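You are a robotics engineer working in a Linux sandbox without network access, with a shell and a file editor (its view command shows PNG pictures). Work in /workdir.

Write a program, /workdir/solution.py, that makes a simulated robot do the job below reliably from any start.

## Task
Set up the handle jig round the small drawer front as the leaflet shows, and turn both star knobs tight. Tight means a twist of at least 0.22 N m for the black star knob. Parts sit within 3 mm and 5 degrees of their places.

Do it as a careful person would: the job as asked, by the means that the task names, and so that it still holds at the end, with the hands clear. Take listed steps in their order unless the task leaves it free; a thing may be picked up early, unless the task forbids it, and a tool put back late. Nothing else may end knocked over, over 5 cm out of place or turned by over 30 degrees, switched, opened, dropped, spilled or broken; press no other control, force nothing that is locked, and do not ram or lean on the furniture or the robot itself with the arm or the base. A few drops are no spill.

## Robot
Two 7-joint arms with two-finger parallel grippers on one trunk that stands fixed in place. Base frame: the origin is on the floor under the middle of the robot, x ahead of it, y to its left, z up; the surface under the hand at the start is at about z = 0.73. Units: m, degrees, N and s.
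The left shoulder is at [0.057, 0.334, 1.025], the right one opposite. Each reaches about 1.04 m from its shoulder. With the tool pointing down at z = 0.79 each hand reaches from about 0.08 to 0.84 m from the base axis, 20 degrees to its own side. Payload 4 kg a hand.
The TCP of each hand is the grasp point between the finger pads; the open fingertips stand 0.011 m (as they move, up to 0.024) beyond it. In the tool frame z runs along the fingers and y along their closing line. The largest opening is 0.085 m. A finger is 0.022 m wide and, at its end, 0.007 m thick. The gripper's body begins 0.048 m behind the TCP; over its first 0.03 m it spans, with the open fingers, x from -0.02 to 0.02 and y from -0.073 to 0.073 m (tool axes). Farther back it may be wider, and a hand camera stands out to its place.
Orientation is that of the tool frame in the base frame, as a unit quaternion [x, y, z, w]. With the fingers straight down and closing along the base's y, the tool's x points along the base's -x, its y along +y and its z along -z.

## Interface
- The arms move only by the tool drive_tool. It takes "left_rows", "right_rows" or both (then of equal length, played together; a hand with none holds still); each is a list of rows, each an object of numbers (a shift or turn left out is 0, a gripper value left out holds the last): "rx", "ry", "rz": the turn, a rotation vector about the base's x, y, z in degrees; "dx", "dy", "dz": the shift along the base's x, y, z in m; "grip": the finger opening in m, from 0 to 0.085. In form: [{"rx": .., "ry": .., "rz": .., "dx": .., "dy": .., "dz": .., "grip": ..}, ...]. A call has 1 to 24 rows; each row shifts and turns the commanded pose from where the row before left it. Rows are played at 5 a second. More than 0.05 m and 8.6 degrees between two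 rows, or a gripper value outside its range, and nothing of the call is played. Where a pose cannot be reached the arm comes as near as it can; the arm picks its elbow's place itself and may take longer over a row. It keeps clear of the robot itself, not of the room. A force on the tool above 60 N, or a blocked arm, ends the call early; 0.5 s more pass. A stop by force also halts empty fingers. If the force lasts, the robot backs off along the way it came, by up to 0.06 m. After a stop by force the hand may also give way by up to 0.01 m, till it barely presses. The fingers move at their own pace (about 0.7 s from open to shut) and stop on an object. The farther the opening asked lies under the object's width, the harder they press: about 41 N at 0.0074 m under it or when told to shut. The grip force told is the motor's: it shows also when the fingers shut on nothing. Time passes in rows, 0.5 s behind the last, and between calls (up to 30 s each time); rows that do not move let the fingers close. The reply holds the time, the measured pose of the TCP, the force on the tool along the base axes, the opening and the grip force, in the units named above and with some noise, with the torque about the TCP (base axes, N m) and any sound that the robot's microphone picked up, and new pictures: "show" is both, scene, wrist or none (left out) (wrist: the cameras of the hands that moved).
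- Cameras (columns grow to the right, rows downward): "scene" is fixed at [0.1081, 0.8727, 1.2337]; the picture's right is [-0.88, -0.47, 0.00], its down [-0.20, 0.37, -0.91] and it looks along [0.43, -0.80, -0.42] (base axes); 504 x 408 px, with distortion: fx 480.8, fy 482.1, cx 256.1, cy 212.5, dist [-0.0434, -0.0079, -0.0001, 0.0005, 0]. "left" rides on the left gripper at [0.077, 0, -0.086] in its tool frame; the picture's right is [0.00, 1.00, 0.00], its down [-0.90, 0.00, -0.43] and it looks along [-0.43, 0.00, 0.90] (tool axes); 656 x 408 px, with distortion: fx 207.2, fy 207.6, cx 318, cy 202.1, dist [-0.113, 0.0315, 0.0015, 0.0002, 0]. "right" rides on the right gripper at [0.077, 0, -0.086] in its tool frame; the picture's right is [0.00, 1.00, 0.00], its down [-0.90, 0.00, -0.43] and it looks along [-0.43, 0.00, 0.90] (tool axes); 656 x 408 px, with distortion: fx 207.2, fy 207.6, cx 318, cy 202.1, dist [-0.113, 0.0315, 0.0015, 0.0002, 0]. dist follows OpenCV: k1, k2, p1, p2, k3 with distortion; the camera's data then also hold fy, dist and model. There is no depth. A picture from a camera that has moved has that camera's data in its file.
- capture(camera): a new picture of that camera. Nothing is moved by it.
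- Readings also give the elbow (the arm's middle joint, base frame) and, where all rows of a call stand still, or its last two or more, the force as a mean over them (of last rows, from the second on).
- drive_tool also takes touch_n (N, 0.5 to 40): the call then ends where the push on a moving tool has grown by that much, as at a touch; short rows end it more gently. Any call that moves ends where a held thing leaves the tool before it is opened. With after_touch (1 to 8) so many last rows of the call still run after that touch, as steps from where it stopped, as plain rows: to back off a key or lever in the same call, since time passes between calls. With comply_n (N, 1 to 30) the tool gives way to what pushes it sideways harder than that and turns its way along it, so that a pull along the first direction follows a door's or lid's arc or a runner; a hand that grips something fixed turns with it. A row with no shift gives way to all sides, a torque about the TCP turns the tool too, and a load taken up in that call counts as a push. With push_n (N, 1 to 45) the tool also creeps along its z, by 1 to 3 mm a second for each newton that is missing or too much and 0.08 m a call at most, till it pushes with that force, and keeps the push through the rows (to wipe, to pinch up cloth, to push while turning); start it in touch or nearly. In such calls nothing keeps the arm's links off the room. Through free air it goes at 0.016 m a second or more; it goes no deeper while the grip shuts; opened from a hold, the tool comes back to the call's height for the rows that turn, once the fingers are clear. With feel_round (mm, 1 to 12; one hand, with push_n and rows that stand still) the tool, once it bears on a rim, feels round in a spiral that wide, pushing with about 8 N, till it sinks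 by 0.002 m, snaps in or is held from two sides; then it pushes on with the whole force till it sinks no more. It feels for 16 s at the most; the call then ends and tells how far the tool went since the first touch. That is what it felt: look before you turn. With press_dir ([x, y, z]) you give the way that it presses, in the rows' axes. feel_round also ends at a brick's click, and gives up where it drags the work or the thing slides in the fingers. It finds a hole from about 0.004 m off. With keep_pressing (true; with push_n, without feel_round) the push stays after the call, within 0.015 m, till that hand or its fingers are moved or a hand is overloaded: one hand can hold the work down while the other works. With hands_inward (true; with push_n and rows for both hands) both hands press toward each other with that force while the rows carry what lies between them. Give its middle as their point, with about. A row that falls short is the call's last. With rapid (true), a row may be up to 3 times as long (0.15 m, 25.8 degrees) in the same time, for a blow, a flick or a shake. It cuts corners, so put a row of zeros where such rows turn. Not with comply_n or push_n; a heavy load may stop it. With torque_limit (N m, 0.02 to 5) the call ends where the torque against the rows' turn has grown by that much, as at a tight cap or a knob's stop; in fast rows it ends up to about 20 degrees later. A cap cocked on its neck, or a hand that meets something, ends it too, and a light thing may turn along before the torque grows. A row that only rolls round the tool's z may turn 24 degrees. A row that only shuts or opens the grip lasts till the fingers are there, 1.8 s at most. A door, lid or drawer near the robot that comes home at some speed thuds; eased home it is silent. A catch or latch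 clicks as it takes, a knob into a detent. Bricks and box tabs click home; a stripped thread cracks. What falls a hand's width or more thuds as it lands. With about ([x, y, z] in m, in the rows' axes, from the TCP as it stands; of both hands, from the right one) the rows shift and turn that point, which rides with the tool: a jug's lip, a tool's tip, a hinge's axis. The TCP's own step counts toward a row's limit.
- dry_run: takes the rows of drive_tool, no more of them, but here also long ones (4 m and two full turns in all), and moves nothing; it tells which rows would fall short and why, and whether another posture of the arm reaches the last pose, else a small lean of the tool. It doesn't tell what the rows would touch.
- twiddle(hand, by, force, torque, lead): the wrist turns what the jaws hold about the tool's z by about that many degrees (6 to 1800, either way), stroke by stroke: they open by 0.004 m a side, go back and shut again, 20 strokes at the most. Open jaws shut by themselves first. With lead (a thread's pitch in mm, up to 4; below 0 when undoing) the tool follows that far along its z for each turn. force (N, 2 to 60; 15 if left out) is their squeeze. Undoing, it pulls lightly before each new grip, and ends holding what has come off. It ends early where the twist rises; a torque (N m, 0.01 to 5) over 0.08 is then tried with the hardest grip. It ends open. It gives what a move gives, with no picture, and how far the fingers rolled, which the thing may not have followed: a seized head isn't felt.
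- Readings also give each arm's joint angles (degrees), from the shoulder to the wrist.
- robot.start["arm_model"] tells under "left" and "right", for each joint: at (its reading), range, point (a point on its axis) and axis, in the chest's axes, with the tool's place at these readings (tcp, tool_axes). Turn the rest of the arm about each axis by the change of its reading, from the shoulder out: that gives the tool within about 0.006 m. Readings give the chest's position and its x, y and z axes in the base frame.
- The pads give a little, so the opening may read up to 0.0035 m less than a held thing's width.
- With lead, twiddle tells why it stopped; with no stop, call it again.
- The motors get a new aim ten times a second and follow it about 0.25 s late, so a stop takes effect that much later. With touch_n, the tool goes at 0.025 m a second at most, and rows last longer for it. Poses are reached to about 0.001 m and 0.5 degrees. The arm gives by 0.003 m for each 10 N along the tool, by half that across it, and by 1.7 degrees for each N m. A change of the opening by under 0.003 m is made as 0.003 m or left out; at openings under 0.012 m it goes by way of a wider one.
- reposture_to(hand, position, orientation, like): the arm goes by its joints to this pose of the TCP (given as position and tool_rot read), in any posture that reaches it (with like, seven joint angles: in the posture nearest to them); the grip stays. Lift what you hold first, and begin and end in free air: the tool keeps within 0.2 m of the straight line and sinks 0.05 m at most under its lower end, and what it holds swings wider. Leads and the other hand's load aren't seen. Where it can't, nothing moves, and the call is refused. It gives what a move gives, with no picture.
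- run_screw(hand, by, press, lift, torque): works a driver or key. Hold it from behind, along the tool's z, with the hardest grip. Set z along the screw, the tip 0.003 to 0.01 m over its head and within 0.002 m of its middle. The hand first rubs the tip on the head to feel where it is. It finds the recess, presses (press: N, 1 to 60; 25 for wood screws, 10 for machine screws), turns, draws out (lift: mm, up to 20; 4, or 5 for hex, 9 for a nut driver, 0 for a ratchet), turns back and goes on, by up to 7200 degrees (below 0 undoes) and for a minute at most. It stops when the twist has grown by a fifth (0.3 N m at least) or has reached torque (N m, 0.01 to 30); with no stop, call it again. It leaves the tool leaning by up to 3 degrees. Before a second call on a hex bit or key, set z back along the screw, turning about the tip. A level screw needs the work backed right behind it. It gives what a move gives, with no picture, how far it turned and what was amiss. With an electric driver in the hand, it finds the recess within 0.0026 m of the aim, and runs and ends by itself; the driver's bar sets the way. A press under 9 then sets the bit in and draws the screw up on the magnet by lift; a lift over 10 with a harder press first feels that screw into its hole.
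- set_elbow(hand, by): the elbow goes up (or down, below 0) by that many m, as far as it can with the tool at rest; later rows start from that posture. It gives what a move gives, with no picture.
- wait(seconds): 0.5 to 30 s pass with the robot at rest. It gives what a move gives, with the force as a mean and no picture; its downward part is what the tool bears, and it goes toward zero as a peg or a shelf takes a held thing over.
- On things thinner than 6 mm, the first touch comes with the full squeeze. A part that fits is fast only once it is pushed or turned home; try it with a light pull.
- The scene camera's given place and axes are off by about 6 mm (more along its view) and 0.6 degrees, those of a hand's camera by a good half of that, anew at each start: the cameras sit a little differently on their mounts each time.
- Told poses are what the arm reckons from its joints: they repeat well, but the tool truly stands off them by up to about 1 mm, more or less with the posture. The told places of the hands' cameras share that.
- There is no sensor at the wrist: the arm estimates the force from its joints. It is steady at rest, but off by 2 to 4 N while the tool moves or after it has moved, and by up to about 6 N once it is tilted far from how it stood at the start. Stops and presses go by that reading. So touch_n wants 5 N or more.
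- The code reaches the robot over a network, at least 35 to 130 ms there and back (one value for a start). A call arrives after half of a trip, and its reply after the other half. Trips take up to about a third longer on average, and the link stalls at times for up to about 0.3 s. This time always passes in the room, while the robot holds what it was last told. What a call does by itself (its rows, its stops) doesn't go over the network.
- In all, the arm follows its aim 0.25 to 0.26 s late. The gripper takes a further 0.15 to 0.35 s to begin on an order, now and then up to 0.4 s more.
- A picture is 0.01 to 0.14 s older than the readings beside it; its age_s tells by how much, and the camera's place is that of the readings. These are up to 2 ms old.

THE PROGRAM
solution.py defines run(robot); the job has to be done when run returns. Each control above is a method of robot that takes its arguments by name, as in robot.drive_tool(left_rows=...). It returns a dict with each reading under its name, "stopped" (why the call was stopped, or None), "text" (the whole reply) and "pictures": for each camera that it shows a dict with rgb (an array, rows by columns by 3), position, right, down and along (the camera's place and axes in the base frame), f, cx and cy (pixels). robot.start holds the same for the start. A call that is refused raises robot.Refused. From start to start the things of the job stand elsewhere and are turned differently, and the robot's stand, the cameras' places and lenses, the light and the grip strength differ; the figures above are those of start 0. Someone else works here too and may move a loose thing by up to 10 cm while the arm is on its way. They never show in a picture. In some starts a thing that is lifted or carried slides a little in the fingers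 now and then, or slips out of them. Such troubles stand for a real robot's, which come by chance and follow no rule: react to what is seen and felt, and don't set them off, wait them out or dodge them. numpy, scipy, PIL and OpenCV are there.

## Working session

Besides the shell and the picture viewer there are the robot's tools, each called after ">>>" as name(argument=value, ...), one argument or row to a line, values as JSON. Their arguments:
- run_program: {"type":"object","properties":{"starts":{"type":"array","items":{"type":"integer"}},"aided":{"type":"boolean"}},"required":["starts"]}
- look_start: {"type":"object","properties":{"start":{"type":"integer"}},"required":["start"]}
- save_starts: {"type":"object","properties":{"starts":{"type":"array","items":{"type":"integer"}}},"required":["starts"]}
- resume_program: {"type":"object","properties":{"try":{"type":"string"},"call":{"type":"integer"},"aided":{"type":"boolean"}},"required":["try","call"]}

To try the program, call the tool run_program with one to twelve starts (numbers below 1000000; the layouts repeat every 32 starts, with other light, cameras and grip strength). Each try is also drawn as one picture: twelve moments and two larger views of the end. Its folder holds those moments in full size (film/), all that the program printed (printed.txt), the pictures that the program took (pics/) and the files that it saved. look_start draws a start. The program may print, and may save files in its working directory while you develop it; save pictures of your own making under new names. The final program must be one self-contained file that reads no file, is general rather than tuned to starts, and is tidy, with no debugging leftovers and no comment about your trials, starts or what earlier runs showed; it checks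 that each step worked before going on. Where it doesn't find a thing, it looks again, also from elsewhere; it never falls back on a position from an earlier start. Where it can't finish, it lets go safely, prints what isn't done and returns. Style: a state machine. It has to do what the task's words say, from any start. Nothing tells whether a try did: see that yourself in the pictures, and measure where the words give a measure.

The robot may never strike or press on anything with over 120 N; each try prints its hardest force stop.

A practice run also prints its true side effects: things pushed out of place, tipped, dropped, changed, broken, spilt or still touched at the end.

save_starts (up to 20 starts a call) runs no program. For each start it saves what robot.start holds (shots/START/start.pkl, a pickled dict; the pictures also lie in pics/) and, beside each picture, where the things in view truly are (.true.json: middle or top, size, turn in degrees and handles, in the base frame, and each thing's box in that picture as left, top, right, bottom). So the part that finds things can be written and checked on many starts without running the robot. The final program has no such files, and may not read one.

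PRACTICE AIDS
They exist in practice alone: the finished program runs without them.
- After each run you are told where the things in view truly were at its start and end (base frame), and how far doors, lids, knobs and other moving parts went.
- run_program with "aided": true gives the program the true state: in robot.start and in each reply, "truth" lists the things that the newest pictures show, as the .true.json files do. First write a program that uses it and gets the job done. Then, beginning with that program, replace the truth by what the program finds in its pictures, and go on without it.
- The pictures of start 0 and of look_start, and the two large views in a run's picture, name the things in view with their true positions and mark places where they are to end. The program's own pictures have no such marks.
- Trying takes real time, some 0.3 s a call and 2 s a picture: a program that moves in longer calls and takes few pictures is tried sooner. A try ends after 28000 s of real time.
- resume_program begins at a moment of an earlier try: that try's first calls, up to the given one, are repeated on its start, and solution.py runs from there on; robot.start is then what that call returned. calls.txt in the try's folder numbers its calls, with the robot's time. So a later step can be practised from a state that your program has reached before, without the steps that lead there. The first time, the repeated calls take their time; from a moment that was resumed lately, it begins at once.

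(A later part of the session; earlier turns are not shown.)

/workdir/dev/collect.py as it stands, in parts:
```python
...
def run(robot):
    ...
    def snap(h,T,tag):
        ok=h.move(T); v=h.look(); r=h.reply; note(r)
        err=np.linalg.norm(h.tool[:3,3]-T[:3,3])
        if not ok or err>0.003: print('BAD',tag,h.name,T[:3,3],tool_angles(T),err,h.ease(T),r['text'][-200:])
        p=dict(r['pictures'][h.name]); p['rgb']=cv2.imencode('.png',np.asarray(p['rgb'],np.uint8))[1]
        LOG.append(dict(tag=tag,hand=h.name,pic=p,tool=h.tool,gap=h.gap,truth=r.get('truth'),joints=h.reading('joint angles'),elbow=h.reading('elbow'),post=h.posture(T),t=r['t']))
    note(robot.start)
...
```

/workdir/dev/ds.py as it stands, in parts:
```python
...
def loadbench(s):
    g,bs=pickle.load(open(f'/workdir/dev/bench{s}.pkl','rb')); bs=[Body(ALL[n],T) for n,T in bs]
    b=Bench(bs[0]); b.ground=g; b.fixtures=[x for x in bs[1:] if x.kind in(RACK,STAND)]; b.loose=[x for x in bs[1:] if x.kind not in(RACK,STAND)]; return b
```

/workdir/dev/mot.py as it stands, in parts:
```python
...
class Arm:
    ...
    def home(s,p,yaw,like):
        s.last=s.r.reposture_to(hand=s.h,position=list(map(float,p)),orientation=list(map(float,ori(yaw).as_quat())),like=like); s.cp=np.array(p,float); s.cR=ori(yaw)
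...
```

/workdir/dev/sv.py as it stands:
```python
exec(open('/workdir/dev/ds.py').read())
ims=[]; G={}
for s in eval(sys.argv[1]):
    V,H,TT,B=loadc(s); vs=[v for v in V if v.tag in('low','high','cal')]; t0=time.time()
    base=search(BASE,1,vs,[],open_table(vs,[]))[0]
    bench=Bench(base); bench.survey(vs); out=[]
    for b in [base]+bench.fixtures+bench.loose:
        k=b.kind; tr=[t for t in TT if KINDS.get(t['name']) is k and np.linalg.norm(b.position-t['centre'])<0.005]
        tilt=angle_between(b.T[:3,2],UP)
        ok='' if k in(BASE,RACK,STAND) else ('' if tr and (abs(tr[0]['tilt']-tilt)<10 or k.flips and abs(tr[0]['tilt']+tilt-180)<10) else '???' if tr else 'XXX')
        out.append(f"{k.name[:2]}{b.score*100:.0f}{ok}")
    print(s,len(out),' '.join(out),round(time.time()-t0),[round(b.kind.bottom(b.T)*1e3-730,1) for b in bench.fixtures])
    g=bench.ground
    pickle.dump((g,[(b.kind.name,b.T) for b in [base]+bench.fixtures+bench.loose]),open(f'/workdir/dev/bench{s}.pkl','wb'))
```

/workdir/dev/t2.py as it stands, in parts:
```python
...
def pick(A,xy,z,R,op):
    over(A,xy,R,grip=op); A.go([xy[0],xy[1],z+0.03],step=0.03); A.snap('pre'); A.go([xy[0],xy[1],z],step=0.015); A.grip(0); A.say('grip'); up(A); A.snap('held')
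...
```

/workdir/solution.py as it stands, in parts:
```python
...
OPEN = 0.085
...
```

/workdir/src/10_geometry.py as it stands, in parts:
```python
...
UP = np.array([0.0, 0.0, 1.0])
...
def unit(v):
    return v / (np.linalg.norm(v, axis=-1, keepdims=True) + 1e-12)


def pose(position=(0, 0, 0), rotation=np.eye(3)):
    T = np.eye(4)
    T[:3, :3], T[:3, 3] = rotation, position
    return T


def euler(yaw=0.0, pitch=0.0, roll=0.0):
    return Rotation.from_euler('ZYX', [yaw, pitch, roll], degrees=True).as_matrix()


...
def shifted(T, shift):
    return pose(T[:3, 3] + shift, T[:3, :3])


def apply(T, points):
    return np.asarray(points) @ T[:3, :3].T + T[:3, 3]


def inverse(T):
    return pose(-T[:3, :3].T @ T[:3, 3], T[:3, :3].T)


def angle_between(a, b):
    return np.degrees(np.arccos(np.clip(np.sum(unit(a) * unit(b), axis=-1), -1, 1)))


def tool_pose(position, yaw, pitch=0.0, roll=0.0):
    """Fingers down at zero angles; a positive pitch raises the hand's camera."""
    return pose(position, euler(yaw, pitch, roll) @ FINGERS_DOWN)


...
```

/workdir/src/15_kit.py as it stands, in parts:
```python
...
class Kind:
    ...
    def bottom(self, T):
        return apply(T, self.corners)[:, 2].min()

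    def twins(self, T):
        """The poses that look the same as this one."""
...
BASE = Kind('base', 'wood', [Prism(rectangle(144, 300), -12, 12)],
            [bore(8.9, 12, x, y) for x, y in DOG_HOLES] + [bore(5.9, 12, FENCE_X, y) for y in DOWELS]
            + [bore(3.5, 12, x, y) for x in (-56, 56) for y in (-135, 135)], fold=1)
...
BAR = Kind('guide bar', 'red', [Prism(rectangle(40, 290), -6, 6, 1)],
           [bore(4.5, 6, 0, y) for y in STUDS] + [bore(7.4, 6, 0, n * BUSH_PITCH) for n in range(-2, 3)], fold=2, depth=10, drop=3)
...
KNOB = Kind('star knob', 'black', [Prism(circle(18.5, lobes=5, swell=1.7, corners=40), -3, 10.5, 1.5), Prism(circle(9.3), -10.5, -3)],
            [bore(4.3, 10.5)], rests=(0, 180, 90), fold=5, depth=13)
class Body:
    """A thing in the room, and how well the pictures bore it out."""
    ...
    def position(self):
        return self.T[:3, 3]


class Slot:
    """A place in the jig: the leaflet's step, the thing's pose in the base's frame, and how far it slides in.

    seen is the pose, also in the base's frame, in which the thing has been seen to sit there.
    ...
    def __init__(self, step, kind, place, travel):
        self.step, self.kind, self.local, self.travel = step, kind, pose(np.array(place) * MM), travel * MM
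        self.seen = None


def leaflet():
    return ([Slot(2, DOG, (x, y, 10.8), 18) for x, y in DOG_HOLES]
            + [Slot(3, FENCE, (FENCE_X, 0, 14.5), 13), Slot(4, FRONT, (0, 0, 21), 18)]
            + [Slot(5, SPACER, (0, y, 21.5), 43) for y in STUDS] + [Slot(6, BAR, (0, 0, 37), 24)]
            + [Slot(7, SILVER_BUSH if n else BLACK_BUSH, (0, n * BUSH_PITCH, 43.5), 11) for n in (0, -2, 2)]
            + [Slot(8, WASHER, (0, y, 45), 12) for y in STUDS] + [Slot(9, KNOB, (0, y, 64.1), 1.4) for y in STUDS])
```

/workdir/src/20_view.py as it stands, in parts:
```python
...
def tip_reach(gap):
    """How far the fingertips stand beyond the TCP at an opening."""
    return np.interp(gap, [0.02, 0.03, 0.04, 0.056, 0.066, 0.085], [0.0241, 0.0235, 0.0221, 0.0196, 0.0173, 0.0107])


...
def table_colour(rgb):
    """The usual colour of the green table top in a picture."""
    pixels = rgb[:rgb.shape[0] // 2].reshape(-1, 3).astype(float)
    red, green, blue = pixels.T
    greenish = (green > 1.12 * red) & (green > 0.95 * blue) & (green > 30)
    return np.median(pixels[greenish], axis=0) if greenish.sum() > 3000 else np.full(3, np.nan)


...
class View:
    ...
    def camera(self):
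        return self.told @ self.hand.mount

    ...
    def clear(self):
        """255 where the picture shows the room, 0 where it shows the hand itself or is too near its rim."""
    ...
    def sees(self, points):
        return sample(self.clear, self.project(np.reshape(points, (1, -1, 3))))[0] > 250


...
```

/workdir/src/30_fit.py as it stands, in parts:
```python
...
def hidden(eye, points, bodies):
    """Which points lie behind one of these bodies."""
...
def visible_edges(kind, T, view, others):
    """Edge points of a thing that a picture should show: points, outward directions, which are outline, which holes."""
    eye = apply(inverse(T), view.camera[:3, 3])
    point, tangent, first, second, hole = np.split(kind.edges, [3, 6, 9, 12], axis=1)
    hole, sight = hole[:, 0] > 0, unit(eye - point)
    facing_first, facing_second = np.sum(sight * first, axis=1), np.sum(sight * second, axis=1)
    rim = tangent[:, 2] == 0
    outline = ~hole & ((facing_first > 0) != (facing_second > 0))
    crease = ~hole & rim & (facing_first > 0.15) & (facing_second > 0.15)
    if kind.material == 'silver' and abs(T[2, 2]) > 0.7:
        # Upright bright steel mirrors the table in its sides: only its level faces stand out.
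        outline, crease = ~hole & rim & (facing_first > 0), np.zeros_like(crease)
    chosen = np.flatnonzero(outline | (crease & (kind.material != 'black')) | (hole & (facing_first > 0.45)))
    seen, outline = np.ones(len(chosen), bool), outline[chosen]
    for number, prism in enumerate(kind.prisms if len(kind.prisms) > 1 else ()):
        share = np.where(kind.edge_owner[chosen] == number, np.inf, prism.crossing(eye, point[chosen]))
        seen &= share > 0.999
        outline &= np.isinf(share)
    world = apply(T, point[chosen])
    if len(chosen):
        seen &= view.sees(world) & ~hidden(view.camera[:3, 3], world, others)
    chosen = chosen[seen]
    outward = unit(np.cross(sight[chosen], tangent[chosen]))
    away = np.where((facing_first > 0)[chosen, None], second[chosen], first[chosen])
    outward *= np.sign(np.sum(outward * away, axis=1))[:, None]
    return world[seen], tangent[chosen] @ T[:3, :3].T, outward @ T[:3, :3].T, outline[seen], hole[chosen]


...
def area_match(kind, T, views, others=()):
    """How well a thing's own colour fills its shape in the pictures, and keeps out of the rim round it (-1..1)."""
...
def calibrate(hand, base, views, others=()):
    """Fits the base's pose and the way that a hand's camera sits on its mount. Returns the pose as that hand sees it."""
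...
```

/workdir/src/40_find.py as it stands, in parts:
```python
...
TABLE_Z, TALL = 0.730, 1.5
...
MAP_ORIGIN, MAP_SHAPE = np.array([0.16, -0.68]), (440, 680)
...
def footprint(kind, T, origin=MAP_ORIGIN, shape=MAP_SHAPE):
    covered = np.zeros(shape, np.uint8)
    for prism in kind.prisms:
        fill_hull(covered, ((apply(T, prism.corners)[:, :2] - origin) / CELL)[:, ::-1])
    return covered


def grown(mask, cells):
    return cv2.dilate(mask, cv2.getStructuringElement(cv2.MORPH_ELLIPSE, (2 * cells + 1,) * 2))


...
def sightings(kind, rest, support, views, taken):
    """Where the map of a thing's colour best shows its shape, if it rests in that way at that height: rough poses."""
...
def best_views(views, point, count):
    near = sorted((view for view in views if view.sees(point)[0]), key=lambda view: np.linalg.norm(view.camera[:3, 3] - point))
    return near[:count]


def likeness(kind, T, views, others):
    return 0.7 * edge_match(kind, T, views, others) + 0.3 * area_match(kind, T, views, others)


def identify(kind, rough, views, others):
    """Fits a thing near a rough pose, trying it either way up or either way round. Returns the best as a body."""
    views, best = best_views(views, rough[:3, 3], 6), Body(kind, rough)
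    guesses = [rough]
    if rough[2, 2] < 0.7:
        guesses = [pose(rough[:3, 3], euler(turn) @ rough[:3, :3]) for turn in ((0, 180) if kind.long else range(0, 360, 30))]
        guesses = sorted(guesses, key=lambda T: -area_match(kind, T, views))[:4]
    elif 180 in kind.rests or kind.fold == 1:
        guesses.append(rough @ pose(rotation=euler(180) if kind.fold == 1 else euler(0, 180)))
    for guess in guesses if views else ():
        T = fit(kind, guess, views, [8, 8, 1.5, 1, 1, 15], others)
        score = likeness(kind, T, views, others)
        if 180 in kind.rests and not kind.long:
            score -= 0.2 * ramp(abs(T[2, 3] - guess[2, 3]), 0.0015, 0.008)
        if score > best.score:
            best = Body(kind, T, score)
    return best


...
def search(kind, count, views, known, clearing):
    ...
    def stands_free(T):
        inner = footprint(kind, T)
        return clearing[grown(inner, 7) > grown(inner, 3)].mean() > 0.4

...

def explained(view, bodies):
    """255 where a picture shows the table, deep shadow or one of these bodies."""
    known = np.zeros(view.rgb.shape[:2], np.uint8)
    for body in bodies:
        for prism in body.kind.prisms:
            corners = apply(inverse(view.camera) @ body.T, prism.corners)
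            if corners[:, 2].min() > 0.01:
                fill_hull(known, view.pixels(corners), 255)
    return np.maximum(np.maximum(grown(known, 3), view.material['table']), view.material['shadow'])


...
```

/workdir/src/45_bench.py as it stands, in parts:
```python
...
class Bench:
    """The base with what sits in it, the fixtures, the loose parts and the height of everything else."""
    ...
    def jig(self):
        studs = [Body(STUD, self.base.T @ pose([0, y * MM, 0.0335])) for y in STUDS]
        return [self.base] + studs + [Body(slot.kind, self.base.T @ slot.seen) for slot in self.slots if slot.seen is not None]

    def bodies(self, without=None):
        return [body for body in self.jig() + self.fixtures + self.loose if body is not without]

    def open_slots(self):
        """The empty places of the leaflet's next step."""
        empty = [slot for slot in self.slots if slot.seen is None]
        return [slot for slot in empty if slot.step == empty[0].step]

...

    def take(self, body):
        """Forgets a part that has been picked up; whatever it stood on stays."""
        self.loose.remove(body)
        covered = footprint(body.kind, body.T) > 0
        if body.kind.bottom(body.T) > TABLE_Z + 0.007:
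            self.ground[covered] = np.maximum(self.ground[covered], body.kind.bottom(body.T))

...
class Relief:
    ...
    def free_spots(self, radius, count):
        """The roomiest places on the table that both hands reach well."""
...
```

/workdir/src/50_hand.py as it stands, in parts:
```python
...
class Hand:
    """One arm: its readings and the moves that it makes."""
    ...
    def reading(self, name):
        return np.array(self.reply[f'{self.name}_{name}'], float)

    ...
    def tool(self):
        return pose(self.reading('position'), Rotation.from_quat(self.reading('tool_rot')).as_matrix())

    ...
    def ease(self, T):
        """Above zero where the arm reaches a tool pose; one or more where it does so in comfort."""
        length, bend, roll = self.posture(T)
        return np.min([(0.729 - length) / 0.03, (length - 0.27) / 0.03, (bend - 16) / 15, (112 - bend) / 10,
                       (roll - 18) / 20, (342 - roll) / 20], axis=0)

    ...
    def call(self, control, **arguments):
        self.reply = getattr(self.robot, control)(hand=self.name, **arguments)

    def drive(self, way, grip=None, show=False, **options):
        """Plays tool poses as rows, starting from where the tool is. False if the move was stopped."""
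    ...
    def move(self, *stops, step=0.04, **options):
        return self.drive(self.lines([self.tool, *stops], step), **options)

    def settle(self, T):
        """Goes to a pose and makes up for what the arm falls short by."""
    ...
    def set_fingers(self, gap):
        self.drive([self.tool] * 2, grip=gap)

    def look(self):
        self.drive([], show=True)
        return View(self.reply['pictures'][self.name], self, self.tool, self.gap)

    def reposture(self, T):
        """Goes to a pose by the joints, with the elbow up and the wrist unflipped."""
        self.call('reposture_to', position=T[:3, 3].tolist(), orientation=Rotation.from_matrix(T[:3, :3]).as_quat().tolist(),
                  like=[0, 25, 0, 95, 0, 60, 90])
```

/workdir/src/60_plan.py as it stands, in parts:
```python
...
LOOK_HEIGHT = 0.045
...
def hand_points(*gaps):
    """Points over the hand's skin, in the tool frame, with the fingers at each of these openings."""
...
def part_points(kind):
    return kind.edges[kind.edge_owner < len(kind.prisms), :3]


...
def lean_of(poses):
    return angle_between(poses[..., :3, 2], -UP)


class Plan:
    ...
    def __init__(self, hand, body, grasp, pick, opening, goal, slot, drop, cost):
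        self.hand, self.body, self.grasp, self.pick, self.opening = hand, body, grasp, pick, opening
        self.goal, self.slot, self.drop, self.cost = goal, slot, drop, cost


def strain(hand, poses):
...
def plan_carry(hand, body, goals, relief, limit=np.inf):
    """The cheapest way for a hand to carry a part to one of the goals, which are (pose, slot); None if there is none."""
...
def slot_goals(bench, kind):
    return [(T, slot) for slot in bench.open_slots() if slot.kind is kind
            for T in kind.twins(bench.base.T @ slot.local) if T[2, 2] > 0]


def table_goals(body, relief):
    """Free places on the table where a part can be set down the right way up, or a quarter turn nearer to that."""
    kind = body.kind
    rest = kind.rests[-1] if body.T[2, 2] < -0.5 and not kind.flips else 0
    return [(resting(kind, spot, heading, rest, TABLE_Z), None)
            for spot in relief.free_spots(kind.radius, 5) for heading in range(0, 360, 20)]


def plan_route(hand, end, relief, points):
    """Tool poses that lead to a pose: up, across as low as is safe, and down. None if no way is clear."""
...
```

View /workdir/v/o.png

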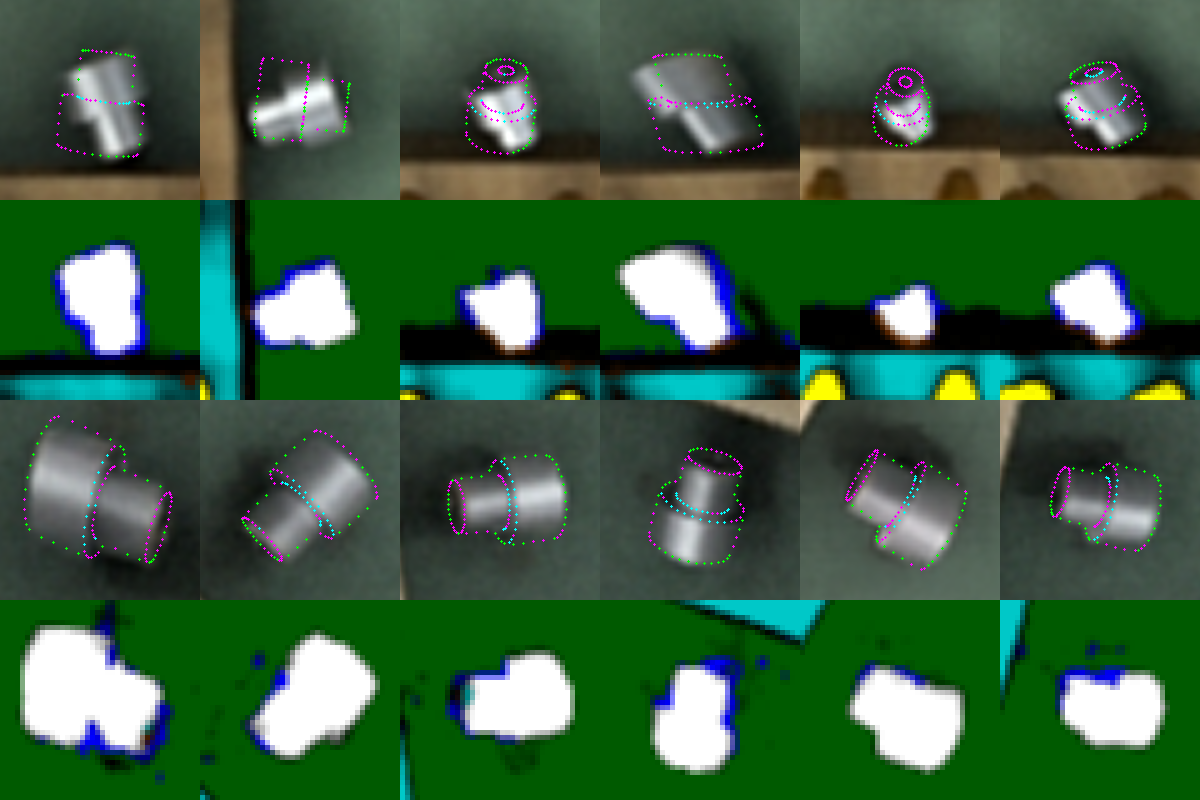

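```bash
cd /workdir && python - <<'EOF'
p='src/30_fit.py'; s=open(p).read()
old=s[s.index("    if kind.material == 'silver' and abs(T[2, 2]) > 0.7:\n        # Upright"):s.index("    chosen = np.flatnonzero")]
s=s.replace(old,"""    if kind.material == 'silver':
        # Bright steel mirrors the table in its sides: only the faces that look upward stand out.
        bright = [(facing > 0) & (face @ T[2, :3] > 0.2) for facing, face in ((facing_first, first), (facing_second, second))]
        outline, crease = ~hole & (bright[0] != bright[1]) & (rim | outline), np.zeros_like(crease)
        hole_seen = bright[0]
    else:
        hole_seen = hole
""")
s=s.replace("(hole & (facing_first > 0.45))","(hole & hole_seen & (facing_first > 0.45))")
s=s.replace("""        if kind.material == 'silver' and abs(T[2, 2]) > 0.7:
            shapes""","""        if kind.material == 'silver':
            shapes""")
s=s.replace("""    away = np.where((facing_first > 0)[chosen, None], second[chosen], first[chosen])
""","""    away = np.where(hole[chosen, None], second[chosen], first[chosen] + second[chosen])
    away = np.where((outline[seen] | ~rim[chosen])[:, None], away, second[chosen])
""") if 0 else s
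open(p,'w').write(s)
p='src/40_find.py'; s=open(p).read()
s=s.replace("""        guesses = sorted(guesses, key=lambda T: -area_match(kind, T, views))[:4]
""","")
s=s.replace("        inner = footprint(kind, T)\n        return clearing[grown(inner, 7) > grown(inner, 3)].mean() > 0.4","        inner = footprint(kind, T)\n        return clearing[grown(inner, 7) > grown(inner, 3)].mean() > 0.45")
open(p,'w').write(s)
EOF
sed -n 18,52p src/30_fit.py
```

```text
    return behind


def visible_edges(kind, T, view, others):
    """Edge points of a thing that a picture should show: points, outward directions, which are outline, which holes."""
    eye = apply(inverse(T), view.camera[:3, 3])
    point, tangent, first, second, hole = np.split(kind.edges, [3, 6, 9, 12], axis=1)
    hole, sight = hole[:, 0] > 0, unit(eye - point)
    facing_first, facing_second = np.sum(sight * first, axis=1), np.sum(sight * second, axis=1)
    rim = tangent[:, 2] == 0
    outline = ~hole & ((facing_first > 0) != (facing_second > 0))
    crease = ~hole & rim & (facing_first > 0.15) & (facing_second > 0.15)
    if kind.material == 'silver':
        # Bright steel mirrors the table in its sides: only the faces that look upward stand out.
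        bright = [(facing > 0) & (face @ T[2, :3] > 0.2) for facing, face in ((facing_first, first), (facing_second, second))]
        outline, crease = ~hole & (bright[0] != bright[1]) & (rim | outline), np.zeros_like(crease)
        hole_seen = bright[0]
    else:
        hole_seen = hole
    chosen = np.flatnonzero(outline | (crease & (kind.material != 'black')) | (hole & hole_seen & (facing_first > 0.45)))
    seen, outline = np.ones(len(chosen), bool), outline[chosen]
    for number, prism in enumerate(kind.prisms if len(kind.prisms) > 1 else ()):
        share = np.where(kind.edge_owner[chosen] == number, np.inf, prism.crossing(eye, point[chosen]))
        seen &= share > 0.999
        outline &= np.isinf(share)
    world = apply(T, point[chosen])
    if len(chosen):
        seen &= view.sees(world) & ~hidden(view.camera[:3, 3], world, others)
    chosen = chosen[seen]
    outward = unit(np.cross(sight[chosen], tangent[chosen]))
    away = np.where((facing_first > 0)[chosen, None], second[chosen], first[chosen])
    outward *= np.sign(np.sum(outward * away, axis=1))[:, None]
    return world[seen], tangent[chosen] @ T[:3, :3].T, outward @ T[:3, :3].T, outline[seen], hole[chosen]
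```

```bash
cd /workdir && python - <<'EOF'
p='src/30_fit.py'; s=open(p).read()
a=s.index("    rim = tangent[:, 2] == 0"); b=s.index("    seen, outline = np.ones")
s=s[:a]+'''    rim, shows_first, shows_second = tangent[:, 2] == 0, facing_first > 0, facing_second > 0
    outline = ~hole & (shows_first != shows_second)
    crease = ~hole & rim & (facing_first > 0.15) & (facing_second > 0.15) & (kind.material not in ('black', 'silver'))
    if kind.material == 'silver':
        # Bright steel mirrors the table in its sides: only the faces that look upward stand out.
        shows_first, shows_second = shows_first & (first @ T[2, :3] > 0.2), shows_second & (second @ T[2, :3] > 0.2)
        outline = ~hole & (shows_first != shows_second) & (rim | outline)
    chosen = np.flatnonzero(outline | crease | (hole & shows_first & (facing_first > 0.45)))
'''+s[b:]
s=s.replace("np.where((facing_first > 0)[chosen, None], second","np.where(shows_first[chosen, None], second")
open(p,'w').write(s)
EOF
(python dev/sv.py 'STARTS[:6]' > /tmp/a.txt & python dev/sv.py 'STARTS[6:]' >/tmp/b.txt; wait; cat /tmp/a.txt /tmp/b.txt | sed 's/np.float64//g' | sed 's/ba[0-9]* ra.*sp[0-9]* //')
```

```text
0 19 br70 br69 br63 br58 wa84 wa79 si88 si87 bl78 31 [(0.0), (-1.2)]
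2 19 br76 br75 br70 br65 wa82 wa77 si88 si77 bl63 10 [(0.7), (0.7)]
4 19 br73 br73 br73 br63 wa83 wa81 si89 si70 bl62 12 [(0.1), (0.9)]
5 19 br72 br63 br61 br56 wa79 wa63 si82 si80 bl63 32 [(0.4), (1.8)]
11 19 br72 br71 br71 br64 wa84 wa84 si86 si80 bl73 9 [(0.2), (1.4)]
12 19 br75 br68 br65 br60 wa81 wa81 si86 si85 bl62 10 [(0.7), (0.4)]
14 19 br73 br72 br72 br69 wa80 wa80 si85 si81 bl59 11 [(-0.5), (1.0)]
18 19 br72 br72 br71 br64 wa80 wa77 si90 si88 bl56 22 [(-0.7), (0.6)]
19 19 br75 br71 br70 br68 wa73 wa68 si88 si80 bl60 9 [(0.2), (-1.6)]
20 19 br77 br74 br68 br64 wa82 wa82 si89 si78 bl74 17 [(-0.1), (0.1)]
27 19 br69 br66 br63 br61 wa82 wa75 si81 si73 bl63 10 [(-0.1), (0.0)]
31 19 br74 br73 br69 br68 wa82 wa79 si90 si88 bl73 11 [(0.0), (0.2)]
```

```bash
cd /workdir && ls runs/011_start0 runs/011_start0/pics | head -20; df -h /workdir | tail -1; head -5 runs/011_start0/calls.txt | cut -c1-300
cat > src/70_job.py <<'EOF'


# ---------------------------------------------------------------------------------------------- the job

TOUCH = 7.0
TWIST = 0.35
MOST_SETBACKS = 30


def survey_poses(hand, round_number):
    """Places from which a hand looks over its half of the table, a little different each time."""
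    across, along, turn = [(0, 0, 0), (-0.04, 0.06, 25), (0.01, -0.06, -20)][round_number % 3]
    places = [(0.38, 0.36, 1.02, 90), (0.50, 0.12, 1.10, 110), (0.58, 0.33, 1.10, 180),
              (0.40, 0.40, 0.92, 90), (0.40, 0.25, 0.92, 90), (0.40, 0.10, 0.92, 90), (0.66, 0.10, 0.92, 90),
              (0.67, 0.25, 0.92, 90), (0.68, 0.40, 0.92, 90), (0.68, 0.34, 0.92, 180), (0.50, 0.25, 0.92, 180),
              (0.33, 0.25, 0.92, 180)]
    poses = [tool_pose([x + across, min(y + along, 0.40) * hand.side, z], (yaw + turn) * hand.side) for x, y, z, yaw in places]
    return [T for T in poses if hand.ease(T) > 0.1]


def circling_poses(hand, base):
    """Places from which a hand looks at the base from all round."""
    poses = []
    for yaw, pitch in ((290, 0), (240, 25), (200, 0), (150, 10), (100, 0), (80, 25), (80, -22), (40, 0)):
        T = tool_pose([0, 0, 0], yaw * hand.side, pitch)
        target = apply(base.T, [-0.02, 0.05 * hand.side, 0.012])
        place = target - T[:3, :3] @ [0.044, 0, 0.132]
        place[2] = max(place[2], 0.87)
        homeward = unit((hand.shoulder - target) * [1, 1, 0])
        poses += islice((pose(place + back * homeward, T[:3, :3]) for back in np.arange(0, 0.12, 0.01)
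                         if hand.ease(pose(place + back * homeward, T[:3, :3])) > 0.3), 1)
    return poses


class Job:
    """The state machine: each state does one thing, checks it, and returns the next state."""

    def __init__(self, robot):
        self.hands = [Hand(robot, 'left'), Hand(robot, 'right')]
        self.bench = self.plan = self.held = None
        self.surveys = self.setbacks = 0
        self.tight = []

    def run(self):
        state = self.wake
        while state:
            state = state()

    def setback(self, reason, state):
        """Notes that something did not work, and goes on with that state unless too much has gone wrong."""
        print(reason)
        self.setbacks += 1
        return state if self.setbacks <= MOST_SETBACKS else self.finish

    # ------------------------------------------------------------------ getting about

    def travel(self, hand, end, grip=None):
        """Takes a hand, with what it holds, to a pose by a clear way. False if it did not get there."""
        points = hand_points(round(hand.gap, 3), round(grip or hand.gap, 3))
        if self.held is not None:
            points = np.vstack([points, apply(self.held, part_points(self.plan.body.kind))])
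        stops = plan_route(hand, end, self.bench.relief(), points)
        return stops is not None and hand.move(*stops, step=0.04 if self.held is None else 0.03, grip=grip)

    def park(self, hand):
        if np.linalg.norm(hand.tool[:3, 3] - hand.home[:3, 3]) > 0.03:
            if not (self.bench and self.travel(hand, hand.home, OPEN)):
                hand.move(shifted(hand.tool, max(0.93 - hand.tool[2, 3], 0) * UP))
                hand.move(hand.home, grip=OPEN)
            if abs(hand.reading('joint angles')[2]) > 25:
                hand.reposture(hand.home)

    def make_room_for(self, hand):
        for other in self.hands:
            if other is not hand:
                self.park(other)

    def look_from(self, hand, poses):
        self.make_room_for(hand)
        self.park(hand)
        views = [hand.look() for T in poses if hand.move(T)]
        hand.move(hand.home)
        return views

    # ------------------------------------------------------------------ looking over the table

    def wake(self):
        for hand in self.hands:
            hand.reposture(hand.home)
        return self.survey

    def survey(self):
        views = [view for hand in self.hands for view in self.look_from(hand, survey_poses(hand, self.surveys))]
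        self.surveys += 1
        if self.bench is None:
            for hand in self.hands:
                hand.table_colour = np.nanmedian([table_colour(view.rgb) for view in views if view.hand is hand], axis=0)
            base = find_base(views)
            if base is None:
                return self.setback('The base is not to be seen.', self.survey if self.surveys < 3 else self.finish)
            self.bench = Bench(base)
        for hand in self.hands:
            views += self.look_from(hand, circling_poses(hand, self.bench.base))
            if not hand.calibrated:
                self.bench.base.T = calibrate(hand, self.bench.base.T, [view for view in views if view.hand is hand])
        self.bench.refit(self.bench.base, best_views(views, self.bench.base.position, 12))
        self.bench.survey(views)
        return self.choose

    # ------------------------------------------------------------------ fetching a part

    def best_plan(self, parts, hands, to_jig):
        best = None
        for body in parts:
            if to_jig and not body.upright:
                continue
            relief = self.bench.relief(without=body)
            goals = slot_goals(self.bench, body.kind) if to_jig else table_goals(body, self.bench.relief())
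            for hand in hands if goals else ():
                best = plan_carry(hand, body, goals, relief, best.cost if best else np.inf) or best
        return best

    def choose(self):
        slots = self.bench.open_slots()
        if not slots:
            return self.tighten
        parts = [body for body in self.bench.loose if any(slot.kind is body.kind for slot in slots)]
        if not parts:
            self.setbacks += 4
            return self.setback(f'No {slots[0].kind.name} is to be seen.', self.survey)
        in_the_way = [body for body in self.bench.loose if body not in parts
                      and any(np.linalg.norm(body.position - part.position) < body.kind.radius + 0.05 for part in parts)]
        self.plan = (self.best_plan(parts, self.hands, True) or self.best_plan(parts, self.hands, False)
                     or self.best_plan(in_the_way, self.hands, False))
        if self.plan is None:
            self.setbacks += 4
            return self.setback(f'No hand can take the {parts[0].kind.name}.', self.survey)
        return self.approach

    def approach(self):
        """Goes above the part, looks at it and its neighbours, and plans anew from what is seen there."""
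        hand, body = self.plan.hand, self.plan.body
        self.make_room_for(hand)
        for _ in range(3):
            above = shifted(self.plan.pick, LOOK_HEIGHT * UP)
            if not self.travel(hand, above, self.plan.opening):
                return self.setback(f'The way to the {body.kind.name} is not clear.', self.survey)
            if not self.bench.refresh(hand.look(), body):
                return self.setback(f'Things round the {body.kind.name} are not where they were.', self.survey)
            self.plan = self.best_plan([body], [hand], self.plan.slot is not None)
            if self.plan is None:
                return self.setback(f'The {body.kind.name} cannot be taken as planned.', self.choose)
            if np.linalg.norm(self.plan.pick[:2, 3] - above[:2, 3]) < 0.02 and turn_between(self.plan.pick, above) < 35:
                break
        return self.grasp

    def grasp(self):
        plan, hand, kind = self.plan, self.plan.hand, self.plan.body.kind
        above = shifted(plan.pick, LOOK_HEIGHT * UP)
        hand.move(above, grip=plan.opening)
        hand.settle(shifted(plan.pick, (kind.depth + 0.012) * UP))
        hand.move(plan.pick, step=0.004, touch_n=TOUCH)
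        if hand.tool[2, 3] - plan.pick[2, 3] > 0.0025:
            hand.move(above)
            return self.setback(f'The fingers met something above the {kind.name}.', self.survey)
        hand.set_fingers(0)
        if not -0.005 < hand.gap - kind.width < 0.003:
            hand.set_fingers(plan.opening)
            hand.move(above)
            return self.setback(f'The fingers did not close on the {kind.name}.', self.survey)
        self.bench.take(plan.body)
        self.held = inverse(plan.grasp)
        self.held[2, 3] -= (hand.tool[2, 3] - plan.pick[2, 3]) * hand.tool[2, 2]
        if not hand.move(shifted(hand.tool, 0.03 * UP), step=0.01) or not self.see_held(hand.look()):
            return self.recover
        return self.carry

    def holding(self):
        return self.plan.hand.gap > self.plan.body.kind.width - 0.009

    def see_held(self, view):
        """Measures how the part sits in the fingers. False if it is not seen there."""
        kind = self.plan.body.kind
        T, score = fit_held(kind, view.tool @ self.held, view)
        if score < 0.3 or not self.holding():
            return False
        self.held = inverse(view.tool) @ T
        return True

    def recover(self):
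        """After a slip, or with a part that sits badly in the fingers: frees the hand and looks over the table."""
        hand, kind = self.plan.hand, self.plan.body.kind
        hand.call('wait', seconds=1.5)
        if self.holding():
            self.set_down_anyhow()
        self.held = None
        hand.move(shifted(hand.tool, 0.05 * UP))
        return self.setback(f'The {kind.name} was not held as it should be.', self.survey)

    def set_down_anyhow(self):
        hand, kind = self.plan.hand, self.plan.body.kind
        for spot in self.bench.relief().free_spots(kind.radius, 1):
            part = hand.tool @ self.held
            self.travel(hand, shifted(hand.tool, np.r_[spot - part[:2, 3], TABLE_Z + 0.04 - kind.bottom(part)]))
        hand.move(shifted(hand.tool, (TABLE_Z - hand.tool[2, 3]) * UP), step=0.003, touch_n=TOUCH)
        hand.set_fingers(min(kind.width + 0.016, OPEN))

    # ------------------------------------------------------------------ putting it in its place

    def seat(self):
        """The tool's pose that puts the held part at its goal."""
        return self.plan.goal @ inverse(self.held)

    def carry(self):
        travel = self.plan.slot.travel if self.plan.slot else 0
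        if not self.travel(self.plan.hand, shifted(self.seat(), (travel + 0.01) * UP)):
            return self.recover
        return self.align if self.plan.slot else self.set_down

    def set_down(self):
        """Stands the part on the table, to be taken again in another way."""
        hand, kind = self.plan.hand, self.plan.body.kind
        if not self.see_held(hand.look()):
            return self.recover
        hand.settle(shifted(self.seat(), 0.007 * UP))
        hand.move(shifted(self.seat(), -0.004 * UP), step=0.0015, touch_n=TOUCH)
        if not self.holding():
            return self.recover
        views = self.let_go()
        body = identify(kind, self.plan.goal, views, self.bench.bodies())
        if body.score < 0.4:
            return self.setback(f'The {kind.name} did not stay where it was set down.', self.survey)
        self.bench.loose.append(body)
        self.setbacks += 0.5
        return self.choose if self.setbacks <= MOST_SETBACKS else self.finish

    def let_go(self):
        """Opens the fingers, lifts the hand, and returns two pictures of the place."""
        hand = self.plan.hand
        hand.set_fingers(self.plan.body.kind.width + 0.007)
        self.held = None
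        hand.move(shifted(hand.tool, LOOK_HEIGHT * UP), step=0.015)
        views = [hand.look()]
        aside = hand.tool[:3, 1] * [1, 1, 0]
        ways = [shifted(hand.tool, way * aside + 0.025 * UP) for way in (-0.05, 0.05)]
        if self.travel(hand, max(ways, key=hand.ease), OPEN):
            views.append(hand.look())
        return views

    def align(self):
        """Measures the part and its place in one picture, and brings the one above the other."""
        hand, slot = self.plan.hand, self.plan.slot
        for _ in range(3):
            view = hand.look()
            if not self.see_held(view):
                return self.recover
            place = self.bench.locate(slot, view, Body(slot.kind, view.tool @ self.held))
            self.plan.goal = min(slot.kind.twins(place), key=lambda T: turn_between(T, self.plan.goal))
            hover = shifted(self.seat(), (slot.travel + 0.008) * UP)
            if np.linalg.norm(hover[:2, 3] - view.tool[:2, 3]) < 0.003 and turn_between(hover, view.tool) < 2:
                break
            hand.move(hover)
        return self.insert

    def insert(self):
        hand, slot, seat = self.plan.hand, self.plan.slot, self.seat()

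        def left_to_go():
            return hand.tool[2, 3] - seat[2, 3]

        for height in (0.008, 0.003):
            hand.settle(shifted(seat, (slot.travel + height) * UP))
        hand.move(shifted(seat, -0.004 * UP), step=0.002, touch_n=TOUCH)
        slack = self.plan.drop + 0.004
        if left_to_go() > slack and self.holding():
            hand.drive([hand.tool] * 2, push_n=12, feel_round=5, press_dir=[0, 0, -1])
        if not self.holding():
            return self.recover
        if left_to_go() < slack and (slot.kind is not KNOB or self.thread_holds()):
            return self.release
        hand.move(pose(np.r_[hand.tool[:2, 3], seat[2, 3] + slot.travel + 0.01], hand.tool[:3, :3]), step=0.01)
        self.plan.misses += 1
        return self.setback(f'The {slot.kind.name} did not go in.', self.align if self.plan.misses < 3 else self.recover)

    def thread_holds(self):
        """Tries with a light pull whether a knob has taken its stud's thread."""
        hand = self.plan.hand
        start = hand.tool
        hand.move(shifted(start, 0.009 * UP), step=0.001, touch_n=16)
        caught = hand.tool[2, 3] - start[2, 3] < 0.003
        if caught:
            hand.move(shifted(hand.tool, -0.002 * UP))
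        return caught

    def release(self):
        slot = self.plan.slot
        views = self.let_go()
        self.bench.refit(self.bench.base, views)
        T, score = self.bench.measure(slot, views)
        if score < 0.3 or not slot.fits(inverse(self.bench.base.T) @ T):
            return self.setback(f'The {slot.kind.name} is not seen to sit in its place.', self.survey)
        slot.seen = inverse(self.bench.base.T) @ T
        return self.choose

    # ------------------------------------------------------------------ the knobs, and the end

    def tighten(self):
        slack = [slot for slot in self.bench.slots if slot.kind is KNOB and slot not in self.tight]
        if not slack:
            return self.finish
        slot = slack[0]
        knob = self.bench.base.T @ slot.seen
        grip = knob[:3, 3] + (KNOB.size[2] / 2 - KNOB.depth + tip_reach(KNOB.width)) * UP
        hand = max(self.hands, key=lambda hand: hand.ease(tool_pose(grip, 180)))
        self.make_room_for(hand)
        if not self.travel(hand, tool_pose(grip + LOOK_HEIGHT * UP, 180), KNOB.width + 0.016):
            return self.setback('The way to a knob is not clear.', self.tighten)
        self.bench.refit(self.bench.base, [hand.look()])
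        grip[:2] = apply(self.bench.base.T, slot.local[:3, 3])[:2]
        hand.settle(tool_pose(grip + 0.02 * UP, 180))
        hand.move(tool_pose(grip, 180), step=0.004, touch_n=TOUCH)
        for _ in range(6):
            hand.call('twiddle', by=900, force=15, torque=TWIST, lead=1.25)
            if 'rose to the torque' in hand.reply['text']:
                self.tight.append(slot)
                break
        hand.set_fingers(KNOB.width + 0.016)
        hand.move(shifted(hand.tool, LOOK_HEIGHT * UP), step=0.015)
        return self.tighten if slot in self.tight else self.setback('A knob did not come tight.', self.tighten)

    def finish(self):
        if self.held is not None and self.holding():
            self.set_down_anyhow()
        self.held = None
        for hand in self.hands:
            self.park(hand)
        slots = self.bench.slots if self.bench else leaflet()
        undone = [f'the {slot.kind.name} of step {slot.step} is not in place' for slot in slots if slot.seen is None]
        undone += ['a star knob is not tight' for slot in slots if slot.kind is KNOB and slot not in self.tight]
        print('Not done: ' + '; '.join(undone) + '.' if undone else 'The jig is set up and both knobs are tight.')


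def run(robot):
    Job(robot).run()
EOF
python - <<'EOF'
p='/workdir/src/10_geometry.py'; s=open(p).read()
s=s.replace("def tool_pose(","""def turn_between(T, other):
    return np.degrees(Rotation.from_matrix(T[:3, :3].T @ other[:3, :3]).magnitude())


def tool_pose(""")
open(p,'w').write(s)
p='/workdir/src/15_kit.py'; s=open(p).read()
s=s.replace("""        return self.T[:3, 3]
""","""        return self.T[:3, 3]

    @property
    def upright(self):
        return self.T[2, 2] > 0.8 or (self.kind.flips and self.T[2, 2] < -0.8)
""")
s=s.replace("""        self.seen = None
""","""        self.seen = None

    def fits(self, seen):
        \"\"\"Whether a pose in the base's frame lies within 3 mm and 5 degrees of this place.\"\"\"
        turned = angle_between(seen[:3, 2], UP) if self.kind.fold in (0, 5) else turn_between(seen, self.local)
        return np.linalg.norm(seen[:3, 3] - self.local[:3, 3]) < 0.003 and turned < 5
""")
open(p,'w').write(s)
p='/workdir/src/60_plan.py'; s=open(p).read()
s=s.replace("        self.goal, self.slot, self.drop, self.cost = goal, slot, drop, cost\n","        self.goal, self.slot, self.drop, self.cost = goal, slot, drop, cost\n        self.misses = 0\n")
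open(p,'w').write(s)
p='/workdir/src/40_find.py'; s=open(p).read()
s=s.replace("def explained(",'''def find_base(views):
    """The base, as well as it can be told before the cameras are calibrated; None if it is not seen."""
    spots = islice(sightings(BASE, 0, TABLE_Z, views, np.zeros(MAP_SHAPE)), 1)
    guesses = [T @ pose(rotation=euler(turn)) for T in spots for turn in (0, 180)]
    near = best_views(views, guesses[0][:3, 3], 8) if guesses else []
    scores = [np.mean([likeness(BASE, fit(BASE, T, [view], [8, 8, 3, 1, 1, 3], reaches=(10, 6, 4, 2)), [view], ()) for view in near])
              for T in guesses if near]
    return Body(BASE, guesses[int(np.argmax(scores))], max(scores)) if scores and max(scores) > 0.5 else None


def fit_held(kind, T, view):
    """The pose of a part between the fingers, which is T unless it has slid or swung there; and how well it shows."""
    across, along = kind.across, 1 - kind.across - UP
    firm = np.r_[3 * along + (2 if kind is KNOB else 0.7) * across + 0.7 * UP, 0.3, 0.3, 8 if kind is KNOB else 1]
    best = fit(kind, T, [view], firm, axes=T[:3, :3])
    score = likeness(kind, best, [view], ())
    return best, score


def explained(''')
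open(p,'w').write(s)
p='/workdir/src/45_bench.py'; s=open(p).read()
s=s.replace("    def take(self, body):",'''    def refit(self, body, views, also=()):
        """Fits a body's place and heading anew."""
        slack = [3, 3, 0.2, 0.05, 0.05, 1 if body.kind.long else 8]
        body.T = fit(body.kind, body.T, views, slack, self.bodies(without=body) + list(also))

    def refresh(self, view, part):
        """Measures a part and its neighbours in a close picture. False if one of them is no longer there."""
        eye = view.camera[:3, 3]
        for body in [self.base] + self.fixtures + self.loose:
            others = self.bodies(without=body)
            if body not in self.loose:
                if np.linalg.norm(body.position - part.position) < body.kind.radius + 0.04:
                    self.refit(body, [view])
            elif body is part or (np.linalg.norm(body.position - part.position) < body.kind.radius + 0.12
                                  and view.sees(apply(body.T, body.kind.corners)).mean() > 0.7
                                  and not hidden(eye, body.position[None], others)[0]):
                self.refit(body, [view])
                body.score = likeness(body.kind, body.T, [view], others)
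                if body.score < (0.33 if body is part else 0.15):
                    return False
        return True

    def locate(self, slot, view, held):
        """Where a slot is, as measured in one picture."""
        self.refit(self.base, [view], [held])
        place = self.base.T @ slot.local
        if slot.step == 7:
            bar = next(body for body in self.jig() if body.kind is BAR)
            others = [body for body in self.jig() if body.kind is not BAR] + [held]
            bar = fit(BAR, bar.T, [view], [0.7, 0.7, 0.2, 0.05, 0.05, 0.2], others, reaches=(3, 2, 2))
            place[:2, 3] = apply(bar, slot.local[:3, 3] * [1, 1, 0])[:2]
        return place

    def measure(self, slot, views):
        """The pose of the part that should sit in a slot, and how well it shows."""
        kind, others = slot.kind, self.bodies()
        guesses = [self.base.T @ slot.local @ pose(rotation=euler(turn)) for turn in (range(0, 72, 12) if kind is KNOB else [0])]
        poses = [fit(kind, T, views, [2, 2, 1.5, 1, 1, 5], others, reaches=(5, 3, 2, 2)) for T in guesses]
        return max(((T, likeness(kind, T, views, others)) for T in poses), key=lambda pair: pair[1])

    def take(self, body):''')
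open(p,'w').write(s)
EOF
cat > dev/plansim.py <<'EOF'
exec(open('/workdir/dev/ds.py').read())
def settool(h,T,gap=.085): h.reply={h.name+'_position':T[:3,3],h.name+'_tool_rot':Rotation.from_matrix(T[:3,:3]).as_quat(),h.name+'_finger_gap':gap}
for s in eval(sys.argv[1]):
    J=Job(Stub); J.bench=b=loadbench(s); out=[]; t0=time.time()
    for h in J.hands: settool(h,h.home)
    while b.open_slots() and len(out)<24:
        st=J.choose()
        if st!=J.approach: out.append('FAIL'); break
        p=J.plan; h=p.hand; k=p.body.kind
        for o in J.hands:
            if o is not h: settool(o,o.home)
        r=plan_route(h,shifted(p.pick,LOOK_HEIGHT*UP),b.relief(),hand_points(p.opening))
        b.take(p.body); settool(h,shifted(p.pick,.03*UP)); held=inverse(p.grasp); seat=p.goal@p.grasp
        r2=plan_route(h,shifted(seat,((p.slot.travel if p.slot else 0)+.01)*UP),b.relief(),np.vstack([hand_points(k.width),apply(held,part_points(k))]))
        settool(h,shifted(seat,.07*UP))
        f=lambda r:'NONE' if r is None else ('h' if len(r)>3 else '')
        out.append(f"{k.name.split()[-1][:4]}{'' if p.slot else '~'}:{h.name[0]}{lean_of(p.pick):.0f}{'' if p.slot else '/%.0f'%lean_of(seat)} {p.cost:.1f}{' d%.0f'%(p.drop*1e3) if p.drop>0 else ''}{f(r)}{f(r2).upper()}")
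        if p.slot: p.slot.seen=p.slot.local
        else: b.loose.append(Body(k,p.goal))
    print(s,round(time.time()-t0),' | '.join(out))
EOF
python dev/plansim.py '[0,2,20]'
```

```text
runs/011_start0:
calls.txt
data.pkl
film
film.png
pics
printed.txt
solution.py

runs/011_start0/pics:
000_left.json
000_left.png
000_right.json
000_right.png
000_scene.json
000_scene.png
005_left.json
005_left.png
007_left.json
007_left.png
/dev/vda        252G  2.5G   79G   3% /
1 3.5 s reposture_to
2 6.7 s reposture_to
3 7.5 s drive_tool
4 8.2 s drive_tool
5 11.0 s drive_tool
0 18 dog:l1 0.1 | dog:l0 0.1 | dog:l9 0.4 | dog:l2 0.7 | fenc:r1 0.2 | fron:l0 1.4 d7 | bloc:r9 1.1 | bloc:r15 1.9 | bar:l7 0.3 | bush:l1 0.1 | bush:l0 0.3 | bush:l0 0.3 | wash:l1 0.5 d2 | wash:l1 0.7 d3 | knob:r2 0.1 | knob:r15 1.2hH
No hand can take the black bush.
2 18 dog:r2 0.1 | dog:r0 0.3 | dog:l7 0.4 | dog:r10 0.7 | fenc:r1 0.4 | fron:r0 1.4 d7 | bloc:r1 0.3 | bloc:r14 1.0 | bar:l7 0.6 | bush:l9 0.7hH | bush:l1 1.8 | FAIL
20 15 dog:r1 0.2 | dog:l1 0.4 | dog:l26 2.5hH | dog~:l30/53 6.5NONENONE | dog:l8 0.3 | fenc:r2 0.5 | fron:r0 1.4 d7 | bloc:r16 1.1 | bloc:r22 2.9hH | bar:r0 0.1 | bush:r0 0.4 | bush:l1 0.4 | bush~:l30/60 7.5NONENONE | bush:r0 0.1 | wash:l1 0.5 d2 | wash:l7 1.0 d3 | knob:r1 0.1 | knob:r1 0.3
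```

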